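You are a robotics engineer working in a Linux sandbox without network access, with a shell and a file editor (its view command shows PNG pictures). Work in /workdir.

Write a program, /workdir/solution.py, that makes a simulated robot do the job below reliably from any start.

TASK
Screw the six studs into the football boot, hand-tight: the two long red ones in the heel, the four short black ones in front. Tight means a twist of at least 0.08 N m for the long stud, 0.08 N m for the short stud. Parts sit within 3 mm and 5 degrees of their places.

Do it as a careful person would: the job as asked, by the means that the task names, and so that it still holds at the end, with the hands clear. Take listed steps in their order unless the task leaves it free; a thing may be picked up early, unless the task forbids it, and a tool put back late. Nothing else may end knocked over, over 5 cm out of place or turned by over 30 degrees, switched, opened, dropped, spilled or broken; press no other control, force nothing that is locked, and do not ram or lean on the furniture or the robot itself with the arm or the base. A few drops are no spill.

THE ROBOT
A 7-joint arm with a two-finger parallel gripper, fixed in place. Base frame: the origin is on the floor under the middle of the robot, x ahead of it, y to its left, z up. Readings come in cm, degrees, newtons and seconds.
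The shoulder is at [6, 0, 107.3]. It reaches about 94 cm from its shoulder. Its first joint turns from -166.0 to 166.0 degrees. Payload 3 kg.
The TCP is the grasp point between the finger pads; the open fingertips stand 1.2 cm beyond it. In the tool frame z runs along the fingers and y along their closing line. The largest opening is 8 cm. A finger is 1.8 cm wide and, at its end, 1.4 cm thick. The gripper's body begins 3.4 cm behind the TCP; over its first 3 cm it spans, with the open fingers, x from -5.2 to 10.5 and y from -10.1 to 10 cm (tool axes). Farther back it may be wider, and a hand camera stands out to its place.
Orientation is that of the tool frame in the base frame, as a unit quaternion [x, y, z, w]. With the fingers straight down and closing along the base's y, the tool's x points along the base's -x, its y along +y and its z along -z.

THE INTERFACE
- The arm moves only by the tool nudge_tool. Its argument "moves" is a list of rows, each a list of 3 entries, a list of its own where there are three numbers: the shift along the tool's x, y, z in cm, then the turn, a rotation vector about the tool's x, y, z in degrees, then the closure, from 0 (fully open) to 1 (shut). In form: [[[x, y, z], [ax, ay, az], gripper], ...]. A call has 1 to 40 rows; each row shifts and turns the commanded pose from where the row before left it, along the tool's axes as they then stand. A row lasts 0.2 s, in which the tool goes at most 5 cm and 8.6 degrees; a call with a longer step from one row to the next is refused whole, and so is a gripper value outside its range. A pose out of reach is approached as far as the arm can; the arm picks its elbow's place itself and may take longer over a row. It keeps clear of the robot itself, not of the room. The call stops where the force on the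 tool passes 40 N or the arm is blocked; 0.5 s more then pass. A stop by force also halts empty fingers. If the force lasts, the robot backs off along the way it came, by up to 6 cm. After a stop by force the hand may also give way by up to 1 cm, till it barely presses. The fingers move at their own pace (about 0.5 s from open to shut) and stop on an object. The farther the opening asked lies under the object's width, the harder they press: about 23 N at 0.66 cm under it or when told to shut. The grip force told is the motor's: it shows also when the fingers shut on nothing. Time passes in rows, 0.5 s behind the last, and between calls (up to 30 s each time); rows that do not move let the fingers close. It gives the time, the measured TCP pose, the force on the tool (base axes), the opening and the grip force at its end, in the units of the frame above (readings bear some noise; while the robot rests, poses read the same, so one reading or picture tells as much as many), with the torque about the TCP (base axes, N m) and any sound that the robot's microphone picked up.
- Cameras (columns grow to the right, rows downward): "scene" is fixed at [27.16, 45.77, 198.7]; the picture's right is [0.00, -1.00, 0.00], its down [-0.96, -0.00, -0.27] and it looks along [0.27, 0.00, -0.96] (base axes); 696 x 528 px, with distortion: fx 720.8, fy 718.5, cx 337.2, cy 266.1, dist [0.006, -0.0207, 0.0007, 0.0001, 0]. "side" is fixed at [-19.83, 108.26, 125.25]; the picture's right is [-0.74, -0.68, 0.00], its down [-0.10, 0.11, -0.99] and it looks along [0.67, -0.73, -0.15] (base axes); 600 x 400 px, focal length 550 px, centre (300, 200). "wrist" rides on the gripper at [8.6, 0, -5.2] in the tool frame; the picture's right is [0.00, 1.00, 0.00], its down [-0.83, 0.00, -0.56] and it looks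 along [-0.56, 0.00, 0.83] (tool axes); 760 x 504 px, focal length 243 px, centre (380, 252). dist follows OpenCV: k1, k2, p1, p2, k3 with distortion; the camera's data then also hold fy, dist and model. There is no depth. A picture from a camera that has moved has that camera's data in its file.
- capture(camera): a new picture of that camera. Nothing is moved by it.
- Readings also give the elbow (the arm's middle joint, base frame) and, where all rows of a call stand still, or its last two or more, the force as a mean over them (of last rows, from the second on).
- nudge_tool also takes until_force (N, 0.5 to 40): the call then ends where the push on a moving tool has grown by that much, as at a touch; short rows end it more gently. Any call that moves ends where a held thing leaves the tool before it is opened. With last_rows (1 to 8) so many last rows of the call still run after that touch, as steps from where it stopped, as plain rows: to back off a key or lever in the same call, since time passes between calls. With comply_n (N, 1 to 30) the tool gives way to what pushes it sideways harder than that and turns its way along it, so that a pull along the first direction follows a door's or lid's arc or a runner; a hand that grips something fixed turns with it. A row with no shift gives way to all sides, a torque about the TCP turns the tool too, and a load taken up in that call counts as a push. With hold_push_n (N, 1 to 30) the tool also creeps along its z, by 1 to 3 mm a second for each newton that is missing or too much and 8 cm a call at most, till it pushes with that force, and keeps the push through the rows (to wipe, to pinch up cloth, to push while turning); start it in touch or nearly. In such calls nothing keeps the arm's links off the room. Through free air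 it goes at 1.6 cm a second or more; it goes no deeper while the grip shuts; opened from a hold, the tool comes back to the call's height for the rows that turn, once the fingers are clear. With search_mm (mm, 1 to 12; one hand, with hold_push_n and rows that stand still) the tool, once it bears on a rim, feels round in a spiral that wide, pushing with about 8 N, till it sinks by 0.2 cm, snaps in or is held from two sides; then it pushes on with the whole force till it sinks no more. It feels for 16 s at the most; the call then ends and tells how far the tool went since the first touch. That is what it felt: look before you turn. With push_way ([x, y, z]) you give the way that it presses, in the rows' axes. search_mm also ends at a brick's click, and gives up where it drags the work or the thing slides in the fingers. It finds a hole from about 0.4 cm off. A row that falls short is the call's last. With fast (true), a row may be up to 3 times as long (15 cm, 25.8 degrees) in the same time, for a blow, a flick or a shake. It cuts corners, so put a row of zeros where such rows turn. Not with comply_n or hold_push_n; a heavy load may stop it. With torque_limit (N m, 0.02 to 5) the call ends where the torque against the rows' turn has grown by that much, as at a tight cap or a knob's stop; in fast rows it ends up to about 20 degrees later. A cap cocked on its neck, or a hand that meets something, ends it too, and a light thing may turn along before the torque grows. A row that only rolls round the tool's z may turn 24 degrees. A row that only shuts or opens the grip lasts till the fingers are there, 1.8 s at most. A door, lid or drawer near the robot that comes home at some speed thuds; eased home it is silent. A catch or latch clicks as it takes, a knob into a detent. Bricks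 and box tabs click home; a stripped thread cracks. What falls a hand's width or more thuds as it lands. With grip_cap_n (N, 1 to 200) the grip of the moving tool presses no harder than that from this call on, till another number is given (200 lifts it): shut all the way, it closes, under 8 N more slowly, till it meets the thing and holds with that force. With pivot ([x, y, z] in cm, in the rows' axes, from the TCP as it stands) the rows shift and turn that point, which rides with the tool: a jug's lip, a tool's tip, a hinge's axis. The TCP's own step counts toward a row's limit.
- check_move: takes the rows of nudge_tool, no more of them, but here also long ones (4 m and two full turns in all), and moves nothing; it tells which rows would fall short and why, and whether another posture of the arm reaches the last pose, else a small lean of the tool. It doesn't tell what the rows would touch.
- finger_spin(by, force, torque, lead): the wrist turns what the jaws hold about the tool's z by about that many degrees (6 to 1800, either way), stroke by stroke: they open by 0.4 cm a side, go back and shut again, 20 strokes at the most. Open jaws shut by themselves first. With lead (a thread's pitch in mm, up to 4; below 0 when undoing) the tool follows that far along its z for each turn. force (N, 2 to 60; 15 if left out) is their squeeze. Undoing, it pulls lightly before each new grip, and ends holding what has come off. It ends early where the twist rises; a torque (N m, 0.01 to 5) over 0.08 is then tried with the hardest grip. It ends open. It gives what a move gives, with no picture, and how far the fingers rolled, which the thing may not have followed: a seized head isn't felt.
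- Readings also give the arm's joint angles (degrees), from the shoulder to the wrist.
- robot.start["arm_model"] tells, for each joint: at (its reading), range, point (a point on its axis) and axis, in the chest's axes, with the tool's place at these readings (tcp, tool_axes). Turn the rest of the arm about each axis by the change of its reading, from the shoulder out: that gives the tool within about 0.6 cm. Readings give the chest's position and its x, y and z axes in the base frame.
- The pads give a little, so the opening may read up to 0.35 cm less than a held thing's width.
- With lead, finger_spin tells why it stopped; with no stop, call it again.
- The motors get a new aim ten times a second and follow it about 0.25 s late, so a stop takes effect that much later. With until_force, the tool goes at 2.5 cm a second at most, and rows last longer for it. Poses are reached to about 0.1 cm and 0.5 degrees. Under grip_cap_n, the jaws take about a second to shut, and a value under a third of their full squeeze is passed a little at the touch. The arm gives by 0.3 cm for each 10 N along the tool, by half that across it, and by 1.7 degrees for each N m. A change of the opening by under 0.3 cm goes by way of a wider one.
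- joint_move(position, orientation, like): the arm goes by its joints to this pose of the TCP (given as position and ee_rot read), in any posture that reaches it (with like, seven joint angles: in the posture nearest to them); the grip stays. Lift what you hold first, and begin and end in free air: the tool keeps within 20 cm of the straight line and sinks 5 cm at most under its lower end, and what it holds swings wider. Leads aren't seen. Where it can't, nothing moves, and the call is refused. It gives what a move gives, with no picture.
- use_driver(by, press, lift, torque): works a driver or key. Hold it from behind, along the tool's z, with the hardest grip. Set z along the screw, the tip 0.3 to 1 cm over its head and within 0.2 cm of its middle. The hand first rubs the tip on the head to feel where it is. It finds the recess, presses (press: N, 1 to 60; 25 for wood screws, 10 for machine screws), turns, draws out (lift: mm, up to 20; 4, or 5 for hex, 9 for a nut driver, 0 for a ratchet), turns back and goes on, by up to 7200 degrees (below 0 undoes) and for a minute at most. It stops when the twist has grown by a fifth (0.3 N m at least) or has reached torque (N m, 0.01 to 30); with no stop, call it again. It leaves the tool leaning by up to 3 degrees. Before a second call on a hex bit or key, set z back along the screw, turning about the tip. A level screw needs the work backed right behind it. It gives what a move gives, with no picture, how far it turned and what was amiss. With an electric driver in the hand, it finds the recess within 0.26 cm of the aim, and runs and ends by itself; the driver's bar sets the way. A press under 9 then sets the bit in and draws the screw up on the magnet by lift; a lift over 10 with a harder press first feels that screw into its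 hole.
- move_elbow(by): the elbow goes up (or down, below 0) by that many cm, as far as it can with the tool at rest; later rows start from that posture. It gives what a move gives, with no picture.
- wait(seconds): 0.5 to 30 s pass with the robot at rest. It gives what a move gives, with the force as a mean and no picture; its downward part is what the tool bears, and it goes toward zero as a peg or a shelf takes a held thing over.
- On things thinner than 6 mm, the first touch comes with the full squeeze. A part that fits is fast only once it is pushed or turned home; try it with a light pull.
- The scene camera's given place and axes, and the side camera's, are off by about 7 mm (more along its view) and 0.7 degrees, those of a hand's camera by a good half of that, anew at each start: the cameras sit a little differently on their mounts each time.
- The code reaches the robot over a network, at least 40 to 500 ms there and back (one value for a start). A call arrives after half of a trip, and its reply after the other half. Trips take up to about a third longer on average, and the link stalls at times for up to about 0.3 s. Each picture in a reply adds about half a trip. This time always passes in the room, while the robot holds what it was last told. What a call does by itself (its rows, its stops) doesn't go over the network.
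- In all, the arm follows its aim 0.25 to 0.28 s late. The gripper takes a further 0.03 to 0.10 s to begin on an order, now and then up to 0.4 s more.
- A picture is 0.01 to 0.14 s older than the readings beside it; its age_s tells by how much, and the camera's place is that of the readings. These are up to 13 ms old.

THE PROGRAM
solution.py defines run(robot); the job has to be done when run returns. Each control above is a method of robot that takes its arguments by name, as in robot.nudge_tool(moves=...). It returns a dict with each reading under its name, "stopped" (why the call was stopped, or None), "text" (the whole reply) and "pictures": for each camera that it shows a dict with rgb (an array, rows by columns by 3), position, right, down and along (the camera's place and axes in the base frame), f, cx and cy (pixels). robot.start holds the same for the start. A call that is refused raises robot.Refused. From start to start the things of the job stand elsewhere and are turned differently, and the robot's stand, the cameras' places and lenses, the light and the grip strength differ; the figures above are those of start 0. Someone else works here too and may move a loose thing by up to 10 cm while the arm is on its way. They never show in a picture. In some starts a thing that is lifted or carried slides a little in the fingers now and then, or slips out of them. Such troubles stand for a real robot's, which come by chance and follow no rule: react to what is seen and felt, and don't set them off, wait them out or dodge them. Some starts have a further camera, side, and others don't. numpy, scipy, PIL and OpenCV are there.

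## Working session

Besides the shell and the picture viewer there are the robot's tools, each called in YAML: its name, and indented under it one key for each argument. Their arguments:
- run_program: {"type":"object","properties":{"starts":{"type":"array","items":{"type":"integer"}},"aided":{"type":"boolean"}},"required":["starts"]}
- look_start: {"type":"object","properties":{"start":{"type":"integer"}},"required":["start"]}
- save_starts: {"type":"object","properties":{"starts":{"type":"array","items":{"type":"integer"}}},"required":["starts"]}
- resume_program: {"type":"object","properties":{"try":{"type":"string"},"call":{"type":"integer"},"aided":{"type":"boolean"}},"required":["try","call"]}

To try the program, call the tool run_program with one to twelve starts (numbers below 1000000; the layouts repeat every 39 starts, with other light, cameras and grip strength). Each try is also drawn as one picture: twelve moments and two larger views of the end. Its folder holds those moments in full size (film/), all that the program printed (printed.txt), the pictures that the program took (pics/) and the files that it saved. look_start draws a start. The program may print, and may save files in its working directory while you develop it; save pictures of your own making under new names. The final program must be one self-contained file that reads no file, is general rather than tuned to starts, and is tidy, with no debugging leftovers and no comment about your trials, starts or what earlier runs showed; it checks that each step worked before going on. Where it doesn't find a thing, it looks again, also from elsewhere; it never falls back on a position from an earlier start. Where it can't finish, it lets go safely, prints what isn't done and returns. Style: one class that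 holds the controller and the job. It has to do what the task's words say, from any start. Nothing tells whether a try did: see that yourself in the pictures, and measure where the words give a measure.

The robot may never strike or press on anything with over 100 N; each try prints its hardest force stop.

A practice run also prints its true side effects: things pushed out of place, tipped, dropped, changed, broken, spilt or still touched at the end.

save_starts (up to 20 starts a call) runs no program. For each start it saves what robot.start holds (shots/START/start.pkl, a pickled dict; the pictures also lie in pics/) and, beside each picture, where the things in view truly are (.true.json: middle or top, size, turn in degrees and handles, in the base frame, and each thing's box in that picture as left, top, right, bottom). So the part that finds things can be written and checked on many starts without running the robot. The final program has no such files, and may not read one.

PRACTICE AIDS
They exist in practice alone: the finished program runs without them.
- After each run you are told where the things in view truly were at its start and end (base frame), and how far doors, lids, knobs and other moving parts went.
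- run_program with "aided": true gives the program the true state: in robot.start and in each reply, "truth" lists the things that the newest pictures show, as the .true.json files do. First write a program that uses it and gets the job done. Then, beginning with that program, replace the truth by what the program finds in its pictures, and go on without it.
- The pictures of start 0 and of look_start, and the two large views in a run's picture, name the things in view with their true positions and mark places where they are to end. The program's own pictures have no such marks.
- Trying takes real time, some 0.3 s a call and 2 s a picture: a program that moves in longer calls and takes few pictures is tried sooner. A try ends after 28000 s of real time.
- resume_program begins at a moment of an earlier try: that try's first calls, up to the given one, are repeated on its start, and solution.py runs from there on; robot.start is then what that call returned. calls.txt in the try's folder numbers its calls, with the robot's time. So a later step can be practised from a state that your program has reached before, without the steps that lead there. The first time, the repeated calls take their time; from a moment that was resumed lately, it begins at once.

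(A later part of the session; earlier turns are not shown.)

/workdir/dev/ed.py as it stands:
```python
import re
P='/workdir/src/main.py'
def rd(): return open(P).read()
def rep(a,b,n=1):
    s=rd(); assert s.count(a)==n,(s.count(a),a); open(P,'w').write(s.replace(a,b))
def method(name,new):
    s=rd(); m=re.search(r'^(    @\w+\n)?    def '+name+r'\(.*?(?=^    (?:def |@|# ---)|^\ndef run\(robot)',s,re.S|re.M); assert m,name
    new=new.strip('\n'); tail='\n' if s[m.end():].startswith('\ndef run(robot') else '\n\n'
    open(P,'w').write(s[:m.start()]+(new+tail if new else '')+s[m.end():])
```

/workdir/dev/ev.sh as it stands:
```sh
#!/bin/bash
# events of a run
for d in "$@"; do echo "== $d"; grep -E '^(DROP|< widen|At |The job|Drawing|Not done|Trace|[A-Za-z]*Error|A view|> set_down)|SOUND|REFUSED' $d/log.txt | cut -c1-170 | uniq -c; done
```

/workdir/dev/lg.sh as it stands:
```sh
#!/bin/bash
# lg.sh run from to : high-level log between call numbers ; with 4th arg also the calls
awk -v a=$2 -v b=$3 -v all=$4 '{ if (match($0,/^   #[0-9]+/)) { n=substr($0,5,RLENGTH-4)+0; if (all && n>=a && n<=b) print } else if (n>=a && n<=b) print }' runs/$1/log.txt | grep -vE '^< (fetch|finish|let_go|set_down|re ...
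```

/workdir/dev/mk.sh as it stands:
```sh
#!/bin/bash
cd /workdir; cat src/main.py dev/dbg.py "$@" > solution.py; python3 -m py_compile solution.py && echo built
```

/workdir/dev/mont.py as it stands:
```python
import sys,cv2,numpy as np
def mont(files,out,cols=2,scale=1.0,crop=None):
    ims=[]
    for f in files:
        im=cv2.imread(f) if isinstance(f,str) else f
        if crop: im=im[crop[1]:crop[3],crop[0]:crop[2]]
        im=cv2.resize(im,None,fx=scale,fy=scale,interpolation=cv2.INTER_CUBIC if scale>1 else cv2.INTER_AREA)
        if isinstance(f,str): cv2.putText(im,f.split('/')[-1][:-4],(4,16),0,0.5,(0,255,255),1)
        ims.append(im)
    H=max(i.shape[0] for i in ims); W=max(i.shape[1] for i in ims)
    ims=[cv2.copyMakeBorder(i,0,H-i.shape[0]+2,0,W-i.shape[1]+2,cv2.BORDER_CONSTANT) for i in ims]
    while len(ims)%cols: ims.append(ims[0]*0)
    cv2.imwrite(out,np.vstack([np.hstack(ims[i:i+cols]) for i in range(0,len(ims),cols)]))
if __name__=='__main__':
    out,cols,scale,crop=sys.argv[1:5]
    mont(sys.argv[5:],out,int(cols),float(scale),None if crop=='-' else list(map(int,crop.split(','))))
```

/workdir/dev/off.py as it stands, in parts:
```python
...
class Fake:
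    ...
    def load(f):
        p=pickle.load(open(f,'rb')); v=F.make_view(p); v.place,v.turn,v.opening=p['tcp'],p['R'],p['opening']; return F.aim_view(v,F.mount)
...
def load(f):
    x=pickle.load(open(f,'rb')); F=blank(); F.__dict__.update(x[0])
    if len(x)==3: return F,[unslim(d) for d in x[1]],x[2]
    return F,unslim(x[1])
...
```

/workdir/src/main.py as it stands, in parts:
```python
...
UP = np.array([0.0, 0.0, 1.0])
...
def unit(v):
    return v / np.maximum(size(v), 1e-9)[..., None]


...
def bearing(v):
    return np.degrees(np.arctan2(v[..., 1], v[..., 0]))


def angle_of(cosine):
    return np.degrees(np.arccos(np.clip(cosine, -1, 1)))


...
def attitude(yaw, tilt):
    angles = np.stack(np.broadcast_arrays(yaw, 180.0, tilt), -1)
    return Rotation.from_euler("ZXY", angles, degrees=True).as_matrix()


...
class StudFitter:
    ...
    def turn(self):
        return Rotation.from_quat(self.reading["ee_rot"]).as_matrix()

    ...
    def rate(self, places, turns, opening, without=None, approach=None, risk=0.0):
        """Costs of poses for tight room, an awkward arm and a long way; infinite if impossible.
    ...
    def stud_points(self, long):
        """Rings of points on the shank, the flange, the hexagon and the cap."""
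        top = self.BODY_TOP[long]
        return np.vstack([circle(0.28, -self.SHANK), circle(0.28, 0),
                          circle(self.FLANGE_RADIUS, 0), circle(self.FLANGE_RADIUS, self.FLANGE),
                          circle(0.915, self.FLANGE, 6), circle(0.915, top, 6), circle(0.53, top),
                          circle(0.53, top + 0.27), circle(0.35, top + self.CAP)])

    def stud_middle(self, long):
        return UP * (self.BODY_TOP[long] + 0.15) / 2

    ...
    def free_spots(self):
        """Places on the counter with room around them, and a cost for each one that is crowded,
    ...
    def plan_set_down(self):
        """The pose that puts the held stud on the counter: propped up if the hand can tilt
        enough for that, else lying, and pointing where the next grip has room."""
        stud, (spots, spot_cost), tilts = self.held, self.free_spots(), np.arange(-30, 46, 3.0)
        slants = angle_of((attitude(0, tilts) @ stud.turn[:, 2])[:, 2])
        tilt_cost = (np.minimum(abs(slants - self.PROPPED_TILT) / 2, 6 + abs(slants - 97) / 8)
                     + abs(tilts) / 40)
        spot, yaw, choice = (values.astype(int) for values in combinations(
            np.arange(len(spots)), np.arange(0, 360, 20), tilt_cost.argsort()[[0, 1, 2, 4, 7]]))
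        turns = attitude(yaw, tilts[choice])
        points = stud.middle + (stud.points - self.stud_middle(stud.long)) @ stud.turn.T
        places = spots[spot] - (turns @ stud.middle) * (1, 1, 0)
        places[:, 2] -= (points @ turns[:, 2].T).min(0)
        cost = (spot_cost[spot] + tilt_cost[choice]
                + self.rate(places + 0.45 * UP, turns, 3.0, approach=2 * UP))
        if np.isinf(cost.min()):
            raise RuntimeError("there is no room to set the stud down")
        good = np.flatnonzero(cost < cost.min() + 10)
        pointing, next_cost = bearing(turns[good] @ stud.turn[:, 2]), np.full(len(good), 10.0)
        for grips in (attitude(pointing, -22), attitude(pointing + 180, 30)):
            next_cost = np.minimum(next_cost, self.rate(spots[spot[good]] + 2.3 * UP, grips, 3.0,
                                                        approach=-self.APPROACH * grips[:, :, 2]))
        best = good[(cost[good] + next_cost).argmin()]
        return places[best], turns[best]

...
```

run_program:
  starts: [224,1,2]
  aided: true

```text
start 224: the program ran to its end; ended at 1475 s after 864 calls; force stops 0; side effects: none; picture: runs/040_start224/film.png
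truly, at the start (base frame, cm): long stud middle [65.6, 26.7, 92.3], turned -41.0 degrees; long stud middle [80.8, 13.7, 92.3], turned -41.0 degrees; short stud middle [59.6, 44.0, 91.0], turned 15.0 degrees; short stud middle [69.4, 23.5, 92.0], turned -41.0 degrees; short stud middle [73.2, 20.2, 92.0], turned -41.0 degrees; short stud middle [77.0, 17.0, 92.0], turned -41.0 degrees
truly, at the end (base frame, cm): long stud middle [69.5, 40.3, 101.5], turned 100.0 degrees; long stud middle [66.3, 37.1, 101.5], turned -141.0 degrees; short stud middle [82.4, 27.6, 101.2], turned 129.0 degrees; short stud middle [78.7, 32.0, 101.2], turned 28.0 degrees; short stud middle [74.6, 27.9, 101.2], turned -96.0 degrees; short stud middle [78.6, 23.8, 101.2], turned -22.0 degrees; stud block middle [71.2, 21.9, 90.8], turned -41.0 degrees; leaflet middle [68.9, 63.9, 103.3], turned -30.0 degrees; soap dispenser pump middle [105.9, 44.9, 105.8], slid to -0.0 (shut 0.0, open 1.3)
truly, parts that move: soap dispenser pump slides from 0 (shut) to 13 (open) mm: -0 at the start, -0 to -0 on the way, -0 at the end; right shoe cupboard door turns from 0 (shut) to 108 (open) degrees: 0 at the start, 0 to 0 on the way, 0 at the end
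done [0, 1, 2, 3, 4, 5] calls 807 clock 1475.0

start 1: the program ran to its end; ended at 1104 s after 663 calls; force stops 1, the hardest at 40 N; side effects: none; picture: runs/040_start1/film.png
truly, at the start (base frame, cm): long stud middle [54.9, 34.3, 92.3], turned -40.0 degrees; long stud middle [70.1, 21.4, 92.3], turned -40.0 degrees; short stud middle [52.3, 50.5, 91.0], turned 69.0 degrees; short stud middle [58.7, 31.1, 92.0], turned -40.0 degrees; short stud middle [62.5, 27.8, 92.0], turned -40.0 degrees; short stud middle [66.3, 24.6, 92.0], turned -40.0 degrees
truly, at the end (base frame, cm): long stud middle [62.4, 47.4, 101.5], turned 170.0 degrees; long stud middle [59.2, 44.2, 101.5], turned 110.0 degrees; short stud middle [75.4, 34.7, 101.2], turned -80.0 degrees; short stud middle [71.6, 30.9, 101.2], turned 160.0 degrees; short stud middle [71.6, 39.1, 101.2], turned 159.0 degrees; short stud middle [67.5, 35.0, 101.2], turned 85.0 degrees; stud block middle [60.6, 29.5, 90.8], turned -40.0 degrees; leaflet middle [72.0, 68.2, 103.3], turned -32.0 degrees; soap dispenser pump middle [98.8, 52.0, 105.8], slid to -0.0 (shut 0.0, open 1.3)
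truly, parts that move: soap dispenser pump slides from 0 (shut) to 13 (open) mm: -0 at the start, -0 to -0 on the way, -0 at the end; right shoe cupboard door turns from 0 (shut) to 108 (open) degrees: 0 at the start, 0 to 0 on the way, 0 at the end
done [0, 1, 2, 3, 4, 5] calls 612 clock 1104.1

start 2: the program ran to its end; ended at 1157 s after 782 calls; force stops 0; side effects: none; picture: runs/040_start2/film.png
truly, at the start (base frame, cm): long stud middle [33.2, 45.7, 92.3], turned -6.0 degrees; long stud middle [53.2, 43.7, 92.3], turned -6.0 degrees; short stud middle [15.8, 55.3, 91.0], turned 79.0 degrees; short stud middle [38.2, 45.2, 92.0], turned -6.0 degrees; short stud middle [43.2, 44.7, 92.0], turned -6.0 degrees; short stud middle [48.2, 44.2, 92.0], turned -6.0 degrees; stud block middle [40.7, 44.9, 90.8], turned -6.0 degrees; leaflet middle [23.5, 77.8, 103.3], turned 13.0 degrees
truly, at the end (base frame, cm): long stud middle [30.7, 57.6, 101.5], turned 140.0 degrees; long stud middle [30.7, 53.1, 101.5], turned 140.0 degrees; short stud middle [48.8, 57.8, 101.2], turned 180.0 degrees; short stud middle [43.0, 58.3, 101.2], turned 116.0 degrees; short stud middle [43.0, 52.5, 101.2], turned 115.0 degrees; short stud middle [48.8, 52.4, 101.2], turned 120.0 degrees; stud block middle [40.5, 44.9, 90.8], turned -6.0 degrees; leaflet middle [23.5, 77.8, 103.3], turned 13.0 degrees; soap dispenser pump middle [53.2, 86.6, 105.8], slid to -0.0 (shut 0.0, open 1.3)
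truly, parts that move: soap dispenser pump slides from 0 (shut) to 13 (open) mm: -0 at the start, -0 to -0 on the way, -0 at the end; right shoe cupboard door turns from 0 (shut) to 108 (open) degrees: 0 at the start, 0 to 0 on the way, 0 at the end
done [0, 1, 2, 3, 4, 5] calls 719 clock 1157.4
```

```bash
cd /workdir; for r in runs/040_*; do echo == $r; grep '^X' $r/log.txt | awk '{ if ($3=="after") printf "\n%s after %s:", $2, $4; else printf " %s/%s", substr($5,2,5), $7 }'; echo; done; dev/ev.sh runs/040*
```

```text
== runs/040_start1

0 after 110.0: 0.040/110.0 0.152/110.0 0.258/110.0
1 after 170.0: 0.007/170.0 0.205/170.0 0.237/170.0 0.295/170.0
2 after 85.0: 0.015/85.0 0.158/85.0 0.195/85.0 0.260/85.0
3 after 159.0: 0.020/159.0 0.173/159.0 0.227/159.0 0.232/159.0 0.198/159.0 0.242/159.0
4 after 160.0: 0.092/160.0 0.145/160.0 0.227/160.0 0.170/160.0 0.178/160.0 0.210/160.0 0.227/160.0 0.202/160.0 0.170/160.0 0.185/160.0 0.217/160.0 0.207/160.0 0.185/160.0 0.168/160.0
5 after -80.0: 0.045/-80.0 0.122/-80.0 0.203/-80.0 0.140/-80.0 0.195/-80.0 0.190/-80.0 0.195/-80.0 0.185/-80.0 0.193/-80.0 0.158/-80.0 0.160/-80.0 0.160/-80.0 0.138/-80.0 0.165/-80.0
== runs/040_start2

0 after 140.0: 0.057/140.0 0.132/140.0 0.292/140.0
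1 after 140.0: 0.065/140.0 0.158/140.0 0.237/140.0 0.195/140.0 0.198/140.0 0.227/140.0 0.227/140.0 0.188/140.0 0.242/140.0
2 after 115.0: 0.073/115.0 0.200/115.0 0.225/115.0 0.232/115.0 0.228/115.0 0.200/115.0 0.198/115.0 0.193/115.0 0.152/115.0 0.175/115.0 0.165/115.0 0.175/115.0 0.183/115.0 0.145/115.0
3 after 116.0: 0.017/116.0 0.165/116.0 0.202/116.0 0.173/116.0 0.122/116.0 0.130/116.0 0.173/116.0 0.092/116.0 0.160/116.0 0.133/116.0 0.133/116.0 0.087/116.0 0.113/116.0 0.128/116.0
4 after 120.0: 0.015/120.0 0.153/120.0 0.255/120.0
5 after 180.0: 0.122/179.0 0.178/179.0 0.223/179.0 0.210/179.0 0.182/179.0 0.188/179.0 0.205/179.0 0.205/179.0 0.190/179.0 0.130/179.0 0.138/179.0 0.145/179.0 0.165/179.0 0.155/179.0
== runs/040_start224

0 after -141.0: 0.020/-141.0 0.180/-142.0 0.297/-142.0
1 after 100.0: 0.070/100.0 0.142/100.0 0.277/100.0
2 after -96.0: 0.038/-96.0 0.160/-96.0 0.265/-96.0
3 after 28.0: 0.065/28.0 0.212/28.0 0.158/28.0 0.165/28.0 0.172/28.0 0.168/28.0 0.237/28.0 0.210/28.0 0.158/28.0 0.158/28.0 0.115/28.0 0.182/28.0 0.140/28.0 0.102/28.0
4 after -22.0: 0.042/-22.0 0.143/-22.0 0.235/-22.0 0.207/-22.0 0.213/-22.0 0.185/-22.0 0.190/-22.0 0.165/-22.0 0.172/-22.0 0.158/-22.0 0.148/-22.0 0.145/-22.0 0.077/-22.0 0.150/-22.0
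5 after 129.0: 0.137/129.0 0.195/129.0 0.128/129.0 0.165/129.0 0.193/129.0 0.213/129.0 0.193/129.0 0.177/129.0 0.168/129.0 0.130/129.0 0.160/129.0 0.150/129.0 0.135/129.0 0.110/129.0
== runs/040_start1
== runs/040_start2
== runs/040_start224
```

```bash
cd /workdir; grep -n -B5 -A4 "40 N\|limit" runs/040_start1/log.txt | cut -c1-260; W=200 dev/lg.sh 038_start228 560 790 | grep -vE 'caught|^> tighten|^> start_t|^> pick|^> set_d' | head -60
```

```text
117-   #107 t214 nudge r6 {'until': 15.0} p[54.77, 34.34, 95.6] y-159 l-0.1 F[0.1, 0.7, -0.4] M-0.01 o1.58 q3 3 q7 15  
118-< pick_up True [-0.02, -0.0, 0.7] axis [-0.0, -0.0, -1.0] cpu1.1
119-> start_thread [1] #107
120-   #108 t222 nudge r31  p[62.31, 47.29, 104.26] y50 l-0.0 F[-0.4, -0.5, -1.5] M0.01 o1.58 q3 29 q7 -181  
121-   #109 t223 nudge r1  p[62.32, 47.41, 103.74] y50 l-0.1 F[0.6, -0.5, -0.1] M0.0 o1.58 q3 29 q7 -181  
122:   #110 t225 nudge r17 {'until': 3.0} p[62.42, 47.39, 102.92] y50 l0.2 F[-0.1, 0.2, 0.6] M0.01 o1.56 q3 29 q7 -181 stopped in row 10: the force on the tool passed its limit at 40 N (the readings are from after the stop); the  
123-> feel_for_thread [] #110
124-   #112 t227 nudge r9 {'until': 3.5} p[62.42, 47.39, 102.92] y50 l0.0 F[1.1, 1.5, 0.4] M0.0 o1.56 q3 29 q7 -181 stopped in row 4: the force on the tool changed by as much as was asked; the commanded pose now lies on the ro 
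125-   #113 t229 nudge r9 {'until': 3.5} p[62.42, 47.39, 102.92] y50 l0.0 F[1.1, 0.7, 0.5] M0.03 o1.56 q3 29 q7 -181 stopped in row 3: the force on the tool changed by as much as was asked; the commanded pose now lies on the ro 
126-< caught True  cpu0.0
< tighten {height: 0.05,flat: 235.18}[39.76,62.65,100.81]
< height_seen -0.06 
The near toe stud is in and tight.
< fit_pose <S [12.18,77.5,90.89] tilt104 az-32 hex18>
< plan_grip {cost: 10.08,place: [12.49,77.31,91.61],turn: y-32 l-22,opening: 3.1,direct: False,askew: False} 
< pick_up False [-0.09,0.0,0.77] axis [0.99,0.0,-0.17]
< plan_set_down [[42.71,52.65,91.62],[[0.73,-0.64,-0.24],[-0.61,-0.77,0.2],[-0.31,0.0,-0.] 
< fit_pose <S [42.49,52.61,90.93] tilt105 az-40 hex16>
< plan_grip {cost: 9.62,place: [42.81,52.34,91.63],turn: y-40 l-27,opening: 3.1,direct: False,askew: False} 
< pick_up False [-0.13,0.0,0.81] axis [0.98,-0.0,-0.22]
< plan_set_down [[42.72,52.64,91.72],[[0.74,-0.64,-0.2],[-0.62,-0.77,0.17],[-0.26,0.0,-0.] 
< fit_pose <S [42.81,52.83,90.89] tilt104 az-39 hex7>
< plan_grip {cost: 8.8,place: [43.09,52.6,91.61],turn: y-39 l-22,opening: 3.1,direct: False,askew: False} 
< pick_up False [-0.07,0.0,0.8] axis [0.98,0.0,-0.19]
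< plan_set_down [[42.7,52.66,91.67],[[0.73,-0.64,-0.24],[-0.61,-0.77,0.2],[-0.31,0.0,-0.] 
< fit_pose <S [42.44,52.59,90.91] tilt104 az-39 hex15>
< plan_grip {cost: 9.75,place: [42.77,52.32,91.61],turn: y-39 l-26,opening: 3.1,direct: False,askew: False} 
< pick_up False [-0.06,-0.0,0.8] axis [0.97,0.0,-0.25]
< plan_set_down [[42.7,52.66,91.7],[[0.73,-0.64,-0.24],[-0.61,-0.77,0.2],[-0.31,0.0,-0.] 
< fit_pose <S [42.52,52.44,90.91] tilt105 az-39 hex19>
< plan_grip {cost: 10.41,place: [42.84,52.18,91.75],turn: y-39 l-27,opening: 3.1,direct: False,askew: False} 
< pick_up False [0.12,0.0,0.98] axis [0.97,0.0,-0.25]
< plan_set_down [[42.61,52.74,91.93],[[0.73,-0.64,-0.24],[-0.61,-0.77,0.2],[-0.31,0.0,-0.] 
< fit_pose <S [42.49,52.77,90.89] tilt107 az-40 hex16>
< plan_grip {cost: 10.17,place: [42.79,52.52,91.74],turn: y-40 l-27,opening: 3.1,direct: False,askew: False} 
< pick_up False [0.07,-0.0,0.98] axis [0.97,-0.0,-0.23]
< plan_set_down [[46.6,49.35,91.76],[[0.13,0.98,0.12],[0.73,-0.17,0.66],[0.67,0.0,-0.74]] 
! set_down the stud slipped out of the fingers
At the far toe socket: the stud slipped out of the fingers
> recover [] #675
> let_go [] #675
< survey [<S [38.37,51.56,90.93] s0.94>] rack [[25.86,63.95,91.63],-45.72] card 9.8
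< fit_pose <S [38.33,51.65,90.89] tilt104 az-1 hex17>
< plan_grip {cost: 18.19,place: [38.34,51.61,91.68],turn: y-76 l-7,opening: 3.7,direct: False,askew: True} 
< pick_up False [-0.02,-0.0,0.81] axis [0.26,-0.94,0.23]
< plan_set_down [[42.51,50.22,91.72],[[-0.17,-0.98,-0.04],[-0.95,0.17,-0.25],[0.26,0.0,-0] 
! set_down the stud slipped out of the fingers
At the far toe socket: the stud slipped out of the fingers
> recover [] #698
> let_go [] #698
A view is left out: there is no pose to look from
< survey [<S [41.19,52.99,91.43] s0.95>] rack [[25.86,63.95,91.63],-45.72] card 9.8
< fit_pose <S [41.23,53.0,91.06] tilt32 az86 hex22>
< plan_grip {cost: 5.29,place: [41.26,53.46,92.28],turn: y-94 l-15,opening: 3.1,direct: True,askew: False} 
< pick_up True [0.75,0.0,1.1] axis [-0.76,0.0,-0.64]
< start_thread {height: 0.53,flat: 299.97}[43.56,66.47,100.81]
< best_stroke [0,70.0,290] 
< tighten {height: 0.05,flat: -5.62}[43.55,66.45,100.81]
< height_seen 0.04 
The far toe stud is in and tight.
All six studs are in and tight.
```

```bash
cd /workdir; cat dev/off.py; ls runs/038_start228/*.pkl | tail -30 | xargs -n1 basename | tr '\n' ' '; echo; for r in runs/0[123]*/; do [ -f $r/log.txt ] && awk -v r=$r '/^> set_down/{n++; if(n>m)m=n} /^> start_thread/{n=0} END{if(m>2) print r, m}' $r/log.txt; done
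```

```text
"""offline helpers"""
import sys,pickle,glob,time,numpy as np,cv2
sys.path[:0]=['/workdir/src','/workdir/dev']
from main import *
from mont import mont
class Fake:
    class Refused(Exception): pass
    def __init__(s,start): s.start=start
def old(s):
    info=pickle.load(open(f'/workdir/runs/007_start{s}/info.pkl','rb')); F=StudFitter(Fake(info['start'])); F.find_boot()
    def load(f):
        p=pickle.load(open(f,'rb')); v=F.make_view(p); v.place,v.turn,v.opening=p['tcp'],p['R'],p['opening']; return F.aim_view(v,F.mount)
    V=[load(f) for f in sorted(glob.glob(f'/workdir/runs/007_start{s}/x*_cal.pkl'))]
    F.match_boot(V[0]); ok=F.calibrate(V)
    return F,info,V,[load(f) for f in sorted(glob.glob(f'/workdir/runs/007_start{s}/x*_stud.pkl'))],ok
def inboot(F,p): d=np.asarray(p)-F.origin; return np.array([d@heading(F.yaw),d@heading(F.yaw+90),d[2]+F.SOLE_HEIGHT])
def unslim(d):
    v=Record(**d); v.rgb=v.rgb.astype(np.float32); logs=np.log(cv2.GaussianBlur(v.rgb,(0,0),0.6)+6); v.redness=logs[...,0]-logs[...,1]; v.blueness=logs[...,2]-logs[...,1]; return v
def blank():
    return StudFitter(Fake(pickle.load(open('/workdir/shots/0/start.pkl','rb'))))
def load(f):
    x=pickle.load(open(f,'rb')); F=blank(); F.__dict__.update(x[0])
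    if len(x)==3: return F,[unslim(d) for d in x[1]],x[2]
    return F,unslim(x[1])
def overlay(F,v,stud,middle,turn,half=45,scale=4,colour=(0,255,255)):
    c=F.project(v,middle); x0,y0=(c-half).round().astype(int)
    im=cv2.warpAffine(v.rgb[...,::-1].astype(np.uint8),np.float32([[scale,0,-x0*scale],[0,scale,-y0*scale]]),(2*half*scale,)*2,flags=cv2.INTER_CUBIC)
    if stud is not None:
        P=(F.project(v,middle+(stud.points-F.stud_middle(stud.long))@turn.T)-(x0,y0))*scale
        for p in P: cv2.circle(im,tuple(np.rint(p).astype(int)),1,colour,-1)
    return im
import __main__
__main__.Refused=Fake.Refused
x0394_height_seen.pkl x0399_fit_pose.pkl x0402_look_again.pkl x0409_g.pkl x0497_height_seen.pkl x0502_fit_pose.pkl x0506_look_again.pkl x0515_g.pkl x0528_g.pkl x0572_height_seen.pkl x0577_fit_pose.pkl x0580_look_again.pkl x0593_fit_pose.pkl x0596_look_again.pkl x0611_fit_pose.pkl x0614_look_again.pkl x0629_fit_pose.pkl x0632_look_again.pkl x0647_fit_pose.pkl x0651_look_again.pkl x0665_fit_pose.pkl x0669_look_again.pkl x0685_survey.pkl x0690_fit_pose.pkl x0693_look_again.pkl x0712_survey.pkl x0717_fit_pose.pkl x0720_look_again.pkl x0730_g.pkl x0781_height_seen.pkl 
runs/013_start25/ 9
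runs/013_start30/ 3
runs/013_start33/ 16
runs/013_start49/ 4
runs/019_start11/ 4
runs/019_start8/ 4
runs/020_start10/ 3
runs/021_start205/ 3
runs/038_start228/ 7
```

```bash
cd /workdir; for r in 019_start11 019_start8 020_start10 021_start205; do echo == $r; W=130 dev/lg.sh $r 0 2000 | grep -E 'fit_pose|< pick_up|At the|plan_set|start_thread \[' | awk '/start_thread \[/{ if(n>2) print buf; buf=""; n=0; next } {buf=buf "\n" $0} /plan_set/{n++}' | sed -E 's/\[\[([^]]*)\],\[\[.*\],\[([^]]*)$/\1 \2/'; done
cat > /tmp/t.py <<'E'
import sys; sys.path.insert(0,'/workdir/dev')
from off import *
F,V,(stud,)=load('/workdir/runs/038_start228/x0611_fit_pose.pkl')
stud.points=F.stud_points(False); F.studs=[]
axis=unit(np.array([0.98,0,-0.2])); stud.turn=np.column_stack([(0,1,0),np.cross(axis,(0,1,0)),axis]); stud.middle=np.array([-0.08,0,0.8]); F.held=stud
spots,sc=F.free_spots()
print(np.round(np.c_[spots[:,:2],sc],1))
for tilt in (45,42,39,-18):
    for s,c in list(zip(spots,sc))[:6]:
        yaw=np.arange(0,360,20); turns=attitude(yaw,tilt)
        points = stud.middle + (stud.points - F.stud_middle(False)) @ stud.turn.T
        places = s - (turns @ stud.middle) * (1, 1, 0); places[:, 2] -= (points @ turns[:, 2].T).min(0)
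        r=F.rate(places + 0.45 * UP, turns, 3.0, approach=2 * UP)
        print(tilt,s[:2].round(0),{int(y):round(float(x),1) for y,x in zip(yaw,r) if np.isfinite(x)})
E
python3 /tmp/t.py
```

```text
== 019_start11

At the far toe socket: dropped on purpose
< fit_pose <S [33.38,53.07,90.68] tilt155 az141 hex-18>
< pick_up False [-0.04,0.0,1.1] axis [0.11,0.0,0.99]
< plan_set_down [[27.68,40.18,91.73],[[0.74,-0.0,0.67],[0.0,-1.0,-0.0],[0.67,0.0,-0.74]]] 
< fit_pose <S [29.23,40.08,90.74] tilt179 az-155 hex7>
< pick_up False [-0.02,-0.0,0.81] axis [-0.26,0.0,0.97]
< plan_set_down [[28.04,40.18,91.61],[[-0.91,0.0,0.41],[0.0,1.0,0.0],[-0.41,0.0,-0.91]]] 
< fit_pose <S [29.12,39.96,90.79] tilt152 az143 hex12>
< pick_up False [0.09,-0.0,0.74] axis [-0.58,0.0,0.81]
< plan_set_down [[28.64,40.18,91.6],[[0.89,0.0,-0.45],[-0.0,-1.0,-0.0],[-0.45,0.0,-0.89]] 
< fit_pose <S [28.8,39.7,90.92] tilt96 az-179 hex-19>
< pick_up False [-0.03,-0.0,0.82] axis [0.99,0.0,-0.11]
< plan_set_down [[27.84,40.18,91.66],[[0.71,0.0,0.71],[0.0,-1.0,-0.0],[0.71,0.0,-0.71]]] 
< fit_pose <S [28.05,40.07,91.04] tilt33 az-5 hex-17>
< pick_up True [-0.08,0.0,1.02] axis [-0.08,-0.0,-1.0]
== 019_start8

! fit_pose the stud is not where it was
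At the near heel socket: the stud is not where it was
< fit_pose <L [66.37,-5.65,90.86] tilt95 az-8 hex19>
< pick_up False [0.3,-0.0,1.24] axis [-0.84,0.0,-0.54]
< plan_set_down [[57.79,42.19,92.55],[[0.46,-0.87,-0.2],[-0.79,-0.5,0.35],[-0.41,0.0,-0.9] 
At the near heel socket: the stud slipped out of the fingers
< fit_pose <L [66.89,27.19,101.74] tilt103 az-77 hex22>
< pick_up False [0.16,0.0,0.79] axis [0.98,0.0,-0.18]
< plan_set_down [[57.33,42.98,91.73],[[0.35,-0.87,0.35],[-0.61,-0.5,-0.61],[0.71,0.0,-0.7] 
< fit_pose <L [58.01,42.72,91.1] tilt36 az-46 hex-13>
At the near heel socket: the stud slipped out of the fingers
< fit_pose <L [61.61,39.93,90.84] tilt99 az136 hex16>
< pick_up False [0.09,0.0,0.73] axis [0.97,0.0,-0.24]
< plan_set_down [[57.12,45.04,91.77],[[-0.57,0.64,-0.51],[0.48,0.77,0.43],[0.67,0.0,-0.74] 
< fit_pose <L [56.76,45.2,91.24] tilt36 az146 hex19>
< pick_up True [0.02,0.0,0.74] axis [0.05,-0.0,-1.0]

At the near toe socket: dropped on purpose
< fit_pose <S [59.22,8.53,91.59] tilt61 az-31 hex-1>
At the near toe socket: the rack had to be shifted to make room
< fit_pose <S [59.02,8.2,91.01] tilt0 az0 hex-5>
< pick_up False [-0.62,0.0,1.23] axis [0.61,-0.0,-0.79]
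< plan_set_down [[59.17,39.58,92.33],[[0.94,0.34,0.05],[0.34,-0.94,0.02],[0.05,0.0,-1.0]]] 
At the near toe socket: there is no clear way to the next pose
< plan_set_down [[59.17,39.58,92.33],[[0.94,0.34,0.05],[0.34,-0.94,0.02],[0.05,0.0,-1.0]]] 
< fit_pose <S [58.34,8.14,91.07] tilt28 az-118 hex0>
< pick_up False [-0.42,0.0,0.78] axis [0.45,0.54,-0.71]
< plan_set_down [[58.56,39.31,91.95],[[-0.72,-0.64,-0.27],[-0.6,0.77,-0.23],[0.36,0.0,-0.] 
< fit_pose <S [58.06,39.77,90.83] tilt101 az149 hex26>
< pick_up False [0.01,-0.0,0.98] axis [0.97,0.0,-0.23]
< plan_set_down [[58.31,44.17,91.79],[[-0.7,0.34,-0.63],[0.25,0.94,0.23],[0.67,0.0,-0.74]] 
< fit_pose <S [57.91,44.29,91.01] tilt35 az162 hex-29>
< pick_up True [0.22,0.0,1.08] axis [-0.08,0.0,-1.0]
== 020_start10

< fit_pose <S [-1.42,81.07,90.71] tilt178 az-28 hex4>
< pick_up False [-0.04,-0.0,0.72] axis [-0.27,0.0,0.96]
< plan_set_down [[42.41,57.09,91.52],[[-0.93,-0.34,0.15],[-0.34,0.94,0.05],[-0.16,0.0,-0.] 
< fit_pose <S [42.46,57.16,90.77] tilt152 az20 hex-10>
< pick_up False [-0.16,-0.0,0.73] axis [0.6,-0.0,0.8]
< plan_set_down [[34.71,46.66,91.59],[[0.46,-0.87,0.2],[-0.79,-0.5,-0.35],[0.41,0.0,-0.91] 
At the far toe socket: the stud slipped out of the fingers
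< fit_pose <S [31.19,51.23,90.82] tilt101 az-41 hex-8>
< pick_up False [-0.09,-0.0,0.9] axis [0.97,0.0,-0.25]
< plan_set_down [[31.44,43.69,91.74],[[0.74,-0.0,0.67],[0.0,-1.0,-0.0],[0.67,0.0,-0.74]]] 
< fit_pose <S [31.88,43.64,90.98] tilt33 az1 hex-0>
< pick_up True [-0.03,-0.0,1.01] axis [-0.08,-0.0,-1.0]
== 021_start205

< fit_pose <S [-1.49,81.01,90.71] tilt178 az-31 hex2>
< pick_up False [-0.41,0.0,0.97] axis [-0.6,0.0,0.8]
< plan_set_down [[31.79,46.67,91.54],[[0.68,-0.64,-0.35],[-0.57,-0.77,0.29],[-0.45,0.0,-0] 
< fit_pose <S [31.64,47.13,90.81] tilt103 az146 hex-28>
< pick_up False [-0.01,0.0,0.94] axis [-0.92,0.0,0.39]
< plan_set_down [[32.15,43.65,91.76],[[0.97,-0.0,-0.26],[-0.0,-1.0,-0.0],[-0.26,0.0,-0.97] 
< fit_pose <S [31.75,43.61,90.79] tilt101 az-176 hex-11>
< pick_up False [-0.07,-0.0,0.8] axis [0.98,0.0,-0.22]
< plan_set_down [[32.38,43.65,91.64],[[-0.74,0.0,-0.67],[0.0,1.0,0.0],[0.67,0.0,-0.74]]] 
< fit_pose <S [31.75,43.71,90.96] tilt33 az171 hex-2>
< pick_up True [0.09,-0.0,1.03] axis [-0.08,0.0,-1.0]
[[42.5 52.9  2.4]
 [46.  53.6  3.4]
 [38.9 52.1  4.2]
 [43.2 49.3  4.2]
 [46.7 57.1  4.5]
 [50.2 57.8  5.4]
 [49.5 54.3  5.7]
 [46.7 50.   5.9]
 [50.9 61.4  6.6]
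 [16.9 79.6  6.6]
 [17.6 84.6  6.7]
 [19.7 88.1  6.7]
 [14.  85.2  6.7]
 [16.1 88.8  6.8]]
45 [42. 53.] {100: 1.0, 120: 0.6, 140: 0.6, 160: 1.1}
45 [46. 54.] {100: 0.9, 120: 0.6, 140: 0.6, 160: 0.6, 180: 2.0}
45 [39. 52.] {100: 1.1, 120: 0.6, 140: 0.6}
45 [43. 49.] {20: 1.9, 100: 0.9, 120: 0.6, 140: 0.6, 160: 0.6, 180: 1.3}
45 [47. 57.] {100: 1.0, 120: 0.6, 140: 0.6, 160: 0.7}
45 [50. 58.] {80: 1.7, 100: 0.8, 120: 0.6, 140: 0.6, 160: 1.3}
42 [42. 53.] {100: 0.7, 120: 0.2, 140: 0.2, 160: 1.3}
42 [46. 54.] {100: 0.6, 120: 0.2, 140: 0.2, 160: 0.2}
42 [39. 52.] {100: 0.8, 120: 0.2, 140: 0.2}
42 [43. 49.] {20: 1.8, 100: 0.6, 120: 0.2, 140: 0.2, 160: 0.2, 180: 1.4}
42 [47. 57.] {100: 1.4, 120: 1.0, 140: 1.0, 160: 1.0}
42 [50. 58.] {100: 0.4, 120: 0.2, 140: 0.2, 160: 0.8}
39 [42. 53.] {100: 0.7, 120: 0.2, 140: 0.1, 160: 1.6}
39 [46. 54.] {100: 0.5, 120: 0.1, 140: 0.1, 160: 0.1}
39 [39. 52.] {100: 0.8, 120: 0.2, 140: 0.2}
39 [43. 49.] {20: 1.8, 100: 0.6, 120: 0.2, 140: 0.1, 160: 0.2, 180: 1.5}
39 [47. 57.] {100: 1.7, 120: 1.3, 140: 1.3, 160: 1.3}
39 [50. 58.] {100: 0.4, 120: 0.2, 140: 0.1, 160: 0.6}
-18 [42. 53.] {220: 1.7, 240: 1.2, 260: 1.1, 280: 0.8, 300: 0.6, 320: 0.7}
-18 [46. 54.] {240: 1.3, 260: 1.0, 280: 0.7, 300: 0.6, 320: 0.7, 340: 0.7}
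-18 [39. 52.] {260: 1.9, 280: 1.0, 300: 0.6}
-18 [43. 49.] {60: 1.9, 200: 2.1, 220: 1.1, 240: 1.3, 260: 1.2, 280: 0.9, 300: 0.6, 320: 0.7, 340: 0.7}
-18 [47. 57.] {260: 2.3, 300: 1.8, 320: 2.2}
-18 [50. 58.] {0: 0.9, 280: 0.5, 300: 0.6, 320: 0.7, 340: 0.7}
```

```bash
cd /workdir; python3 - <<'E'
import sys; sys.path.insert(0,'/workdir/dev')
from ed import *
rep('''        for grips in (attitude(pointing, -22), attitude(pointing + 180, 30)):
            next_cost = np.minimum(next_cost, self.rate(spots[spot[good]] + 2.3 * UP, grips, 3.0,
                                                        approach=-self.APPROACH * grips[:, :, 2]))
''','''        if_propped = np.where(slants[choice[good]] < self.PROPPED_TILT + 15, 1.5, np.inf)
        for side, tilt, extra in ((0, -22, 0), (180, 30, 0), (0, 0, if_propped),
                                  (180, 0, if_propped)):
            grips = attitude(pointing + side, tilt)
            next_cost = np.minimum(next_cost, extra + self.rate(
                spots[spot[good]] + 2.3 * UP, grips, 3.0, approach=-self.APPROACH * grips[:, :, 2]))
''')
E
awk 'length>100' src/main.py; cat >> /tmp/t.py <<'E'
p,t=F.plan_set_down(); print(p.round(1), bearing(t[:,1])+90, np.degrees(np.arcsin(t[2,0])), angle_of((t@stud.turn[:,2])[2]))
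E
python3 /tmp/t.py | tail -1; dev/mk.sh
```

```text
[42.9 52.5 91.7] 140.0 45.0 33.4653793463553
built
```

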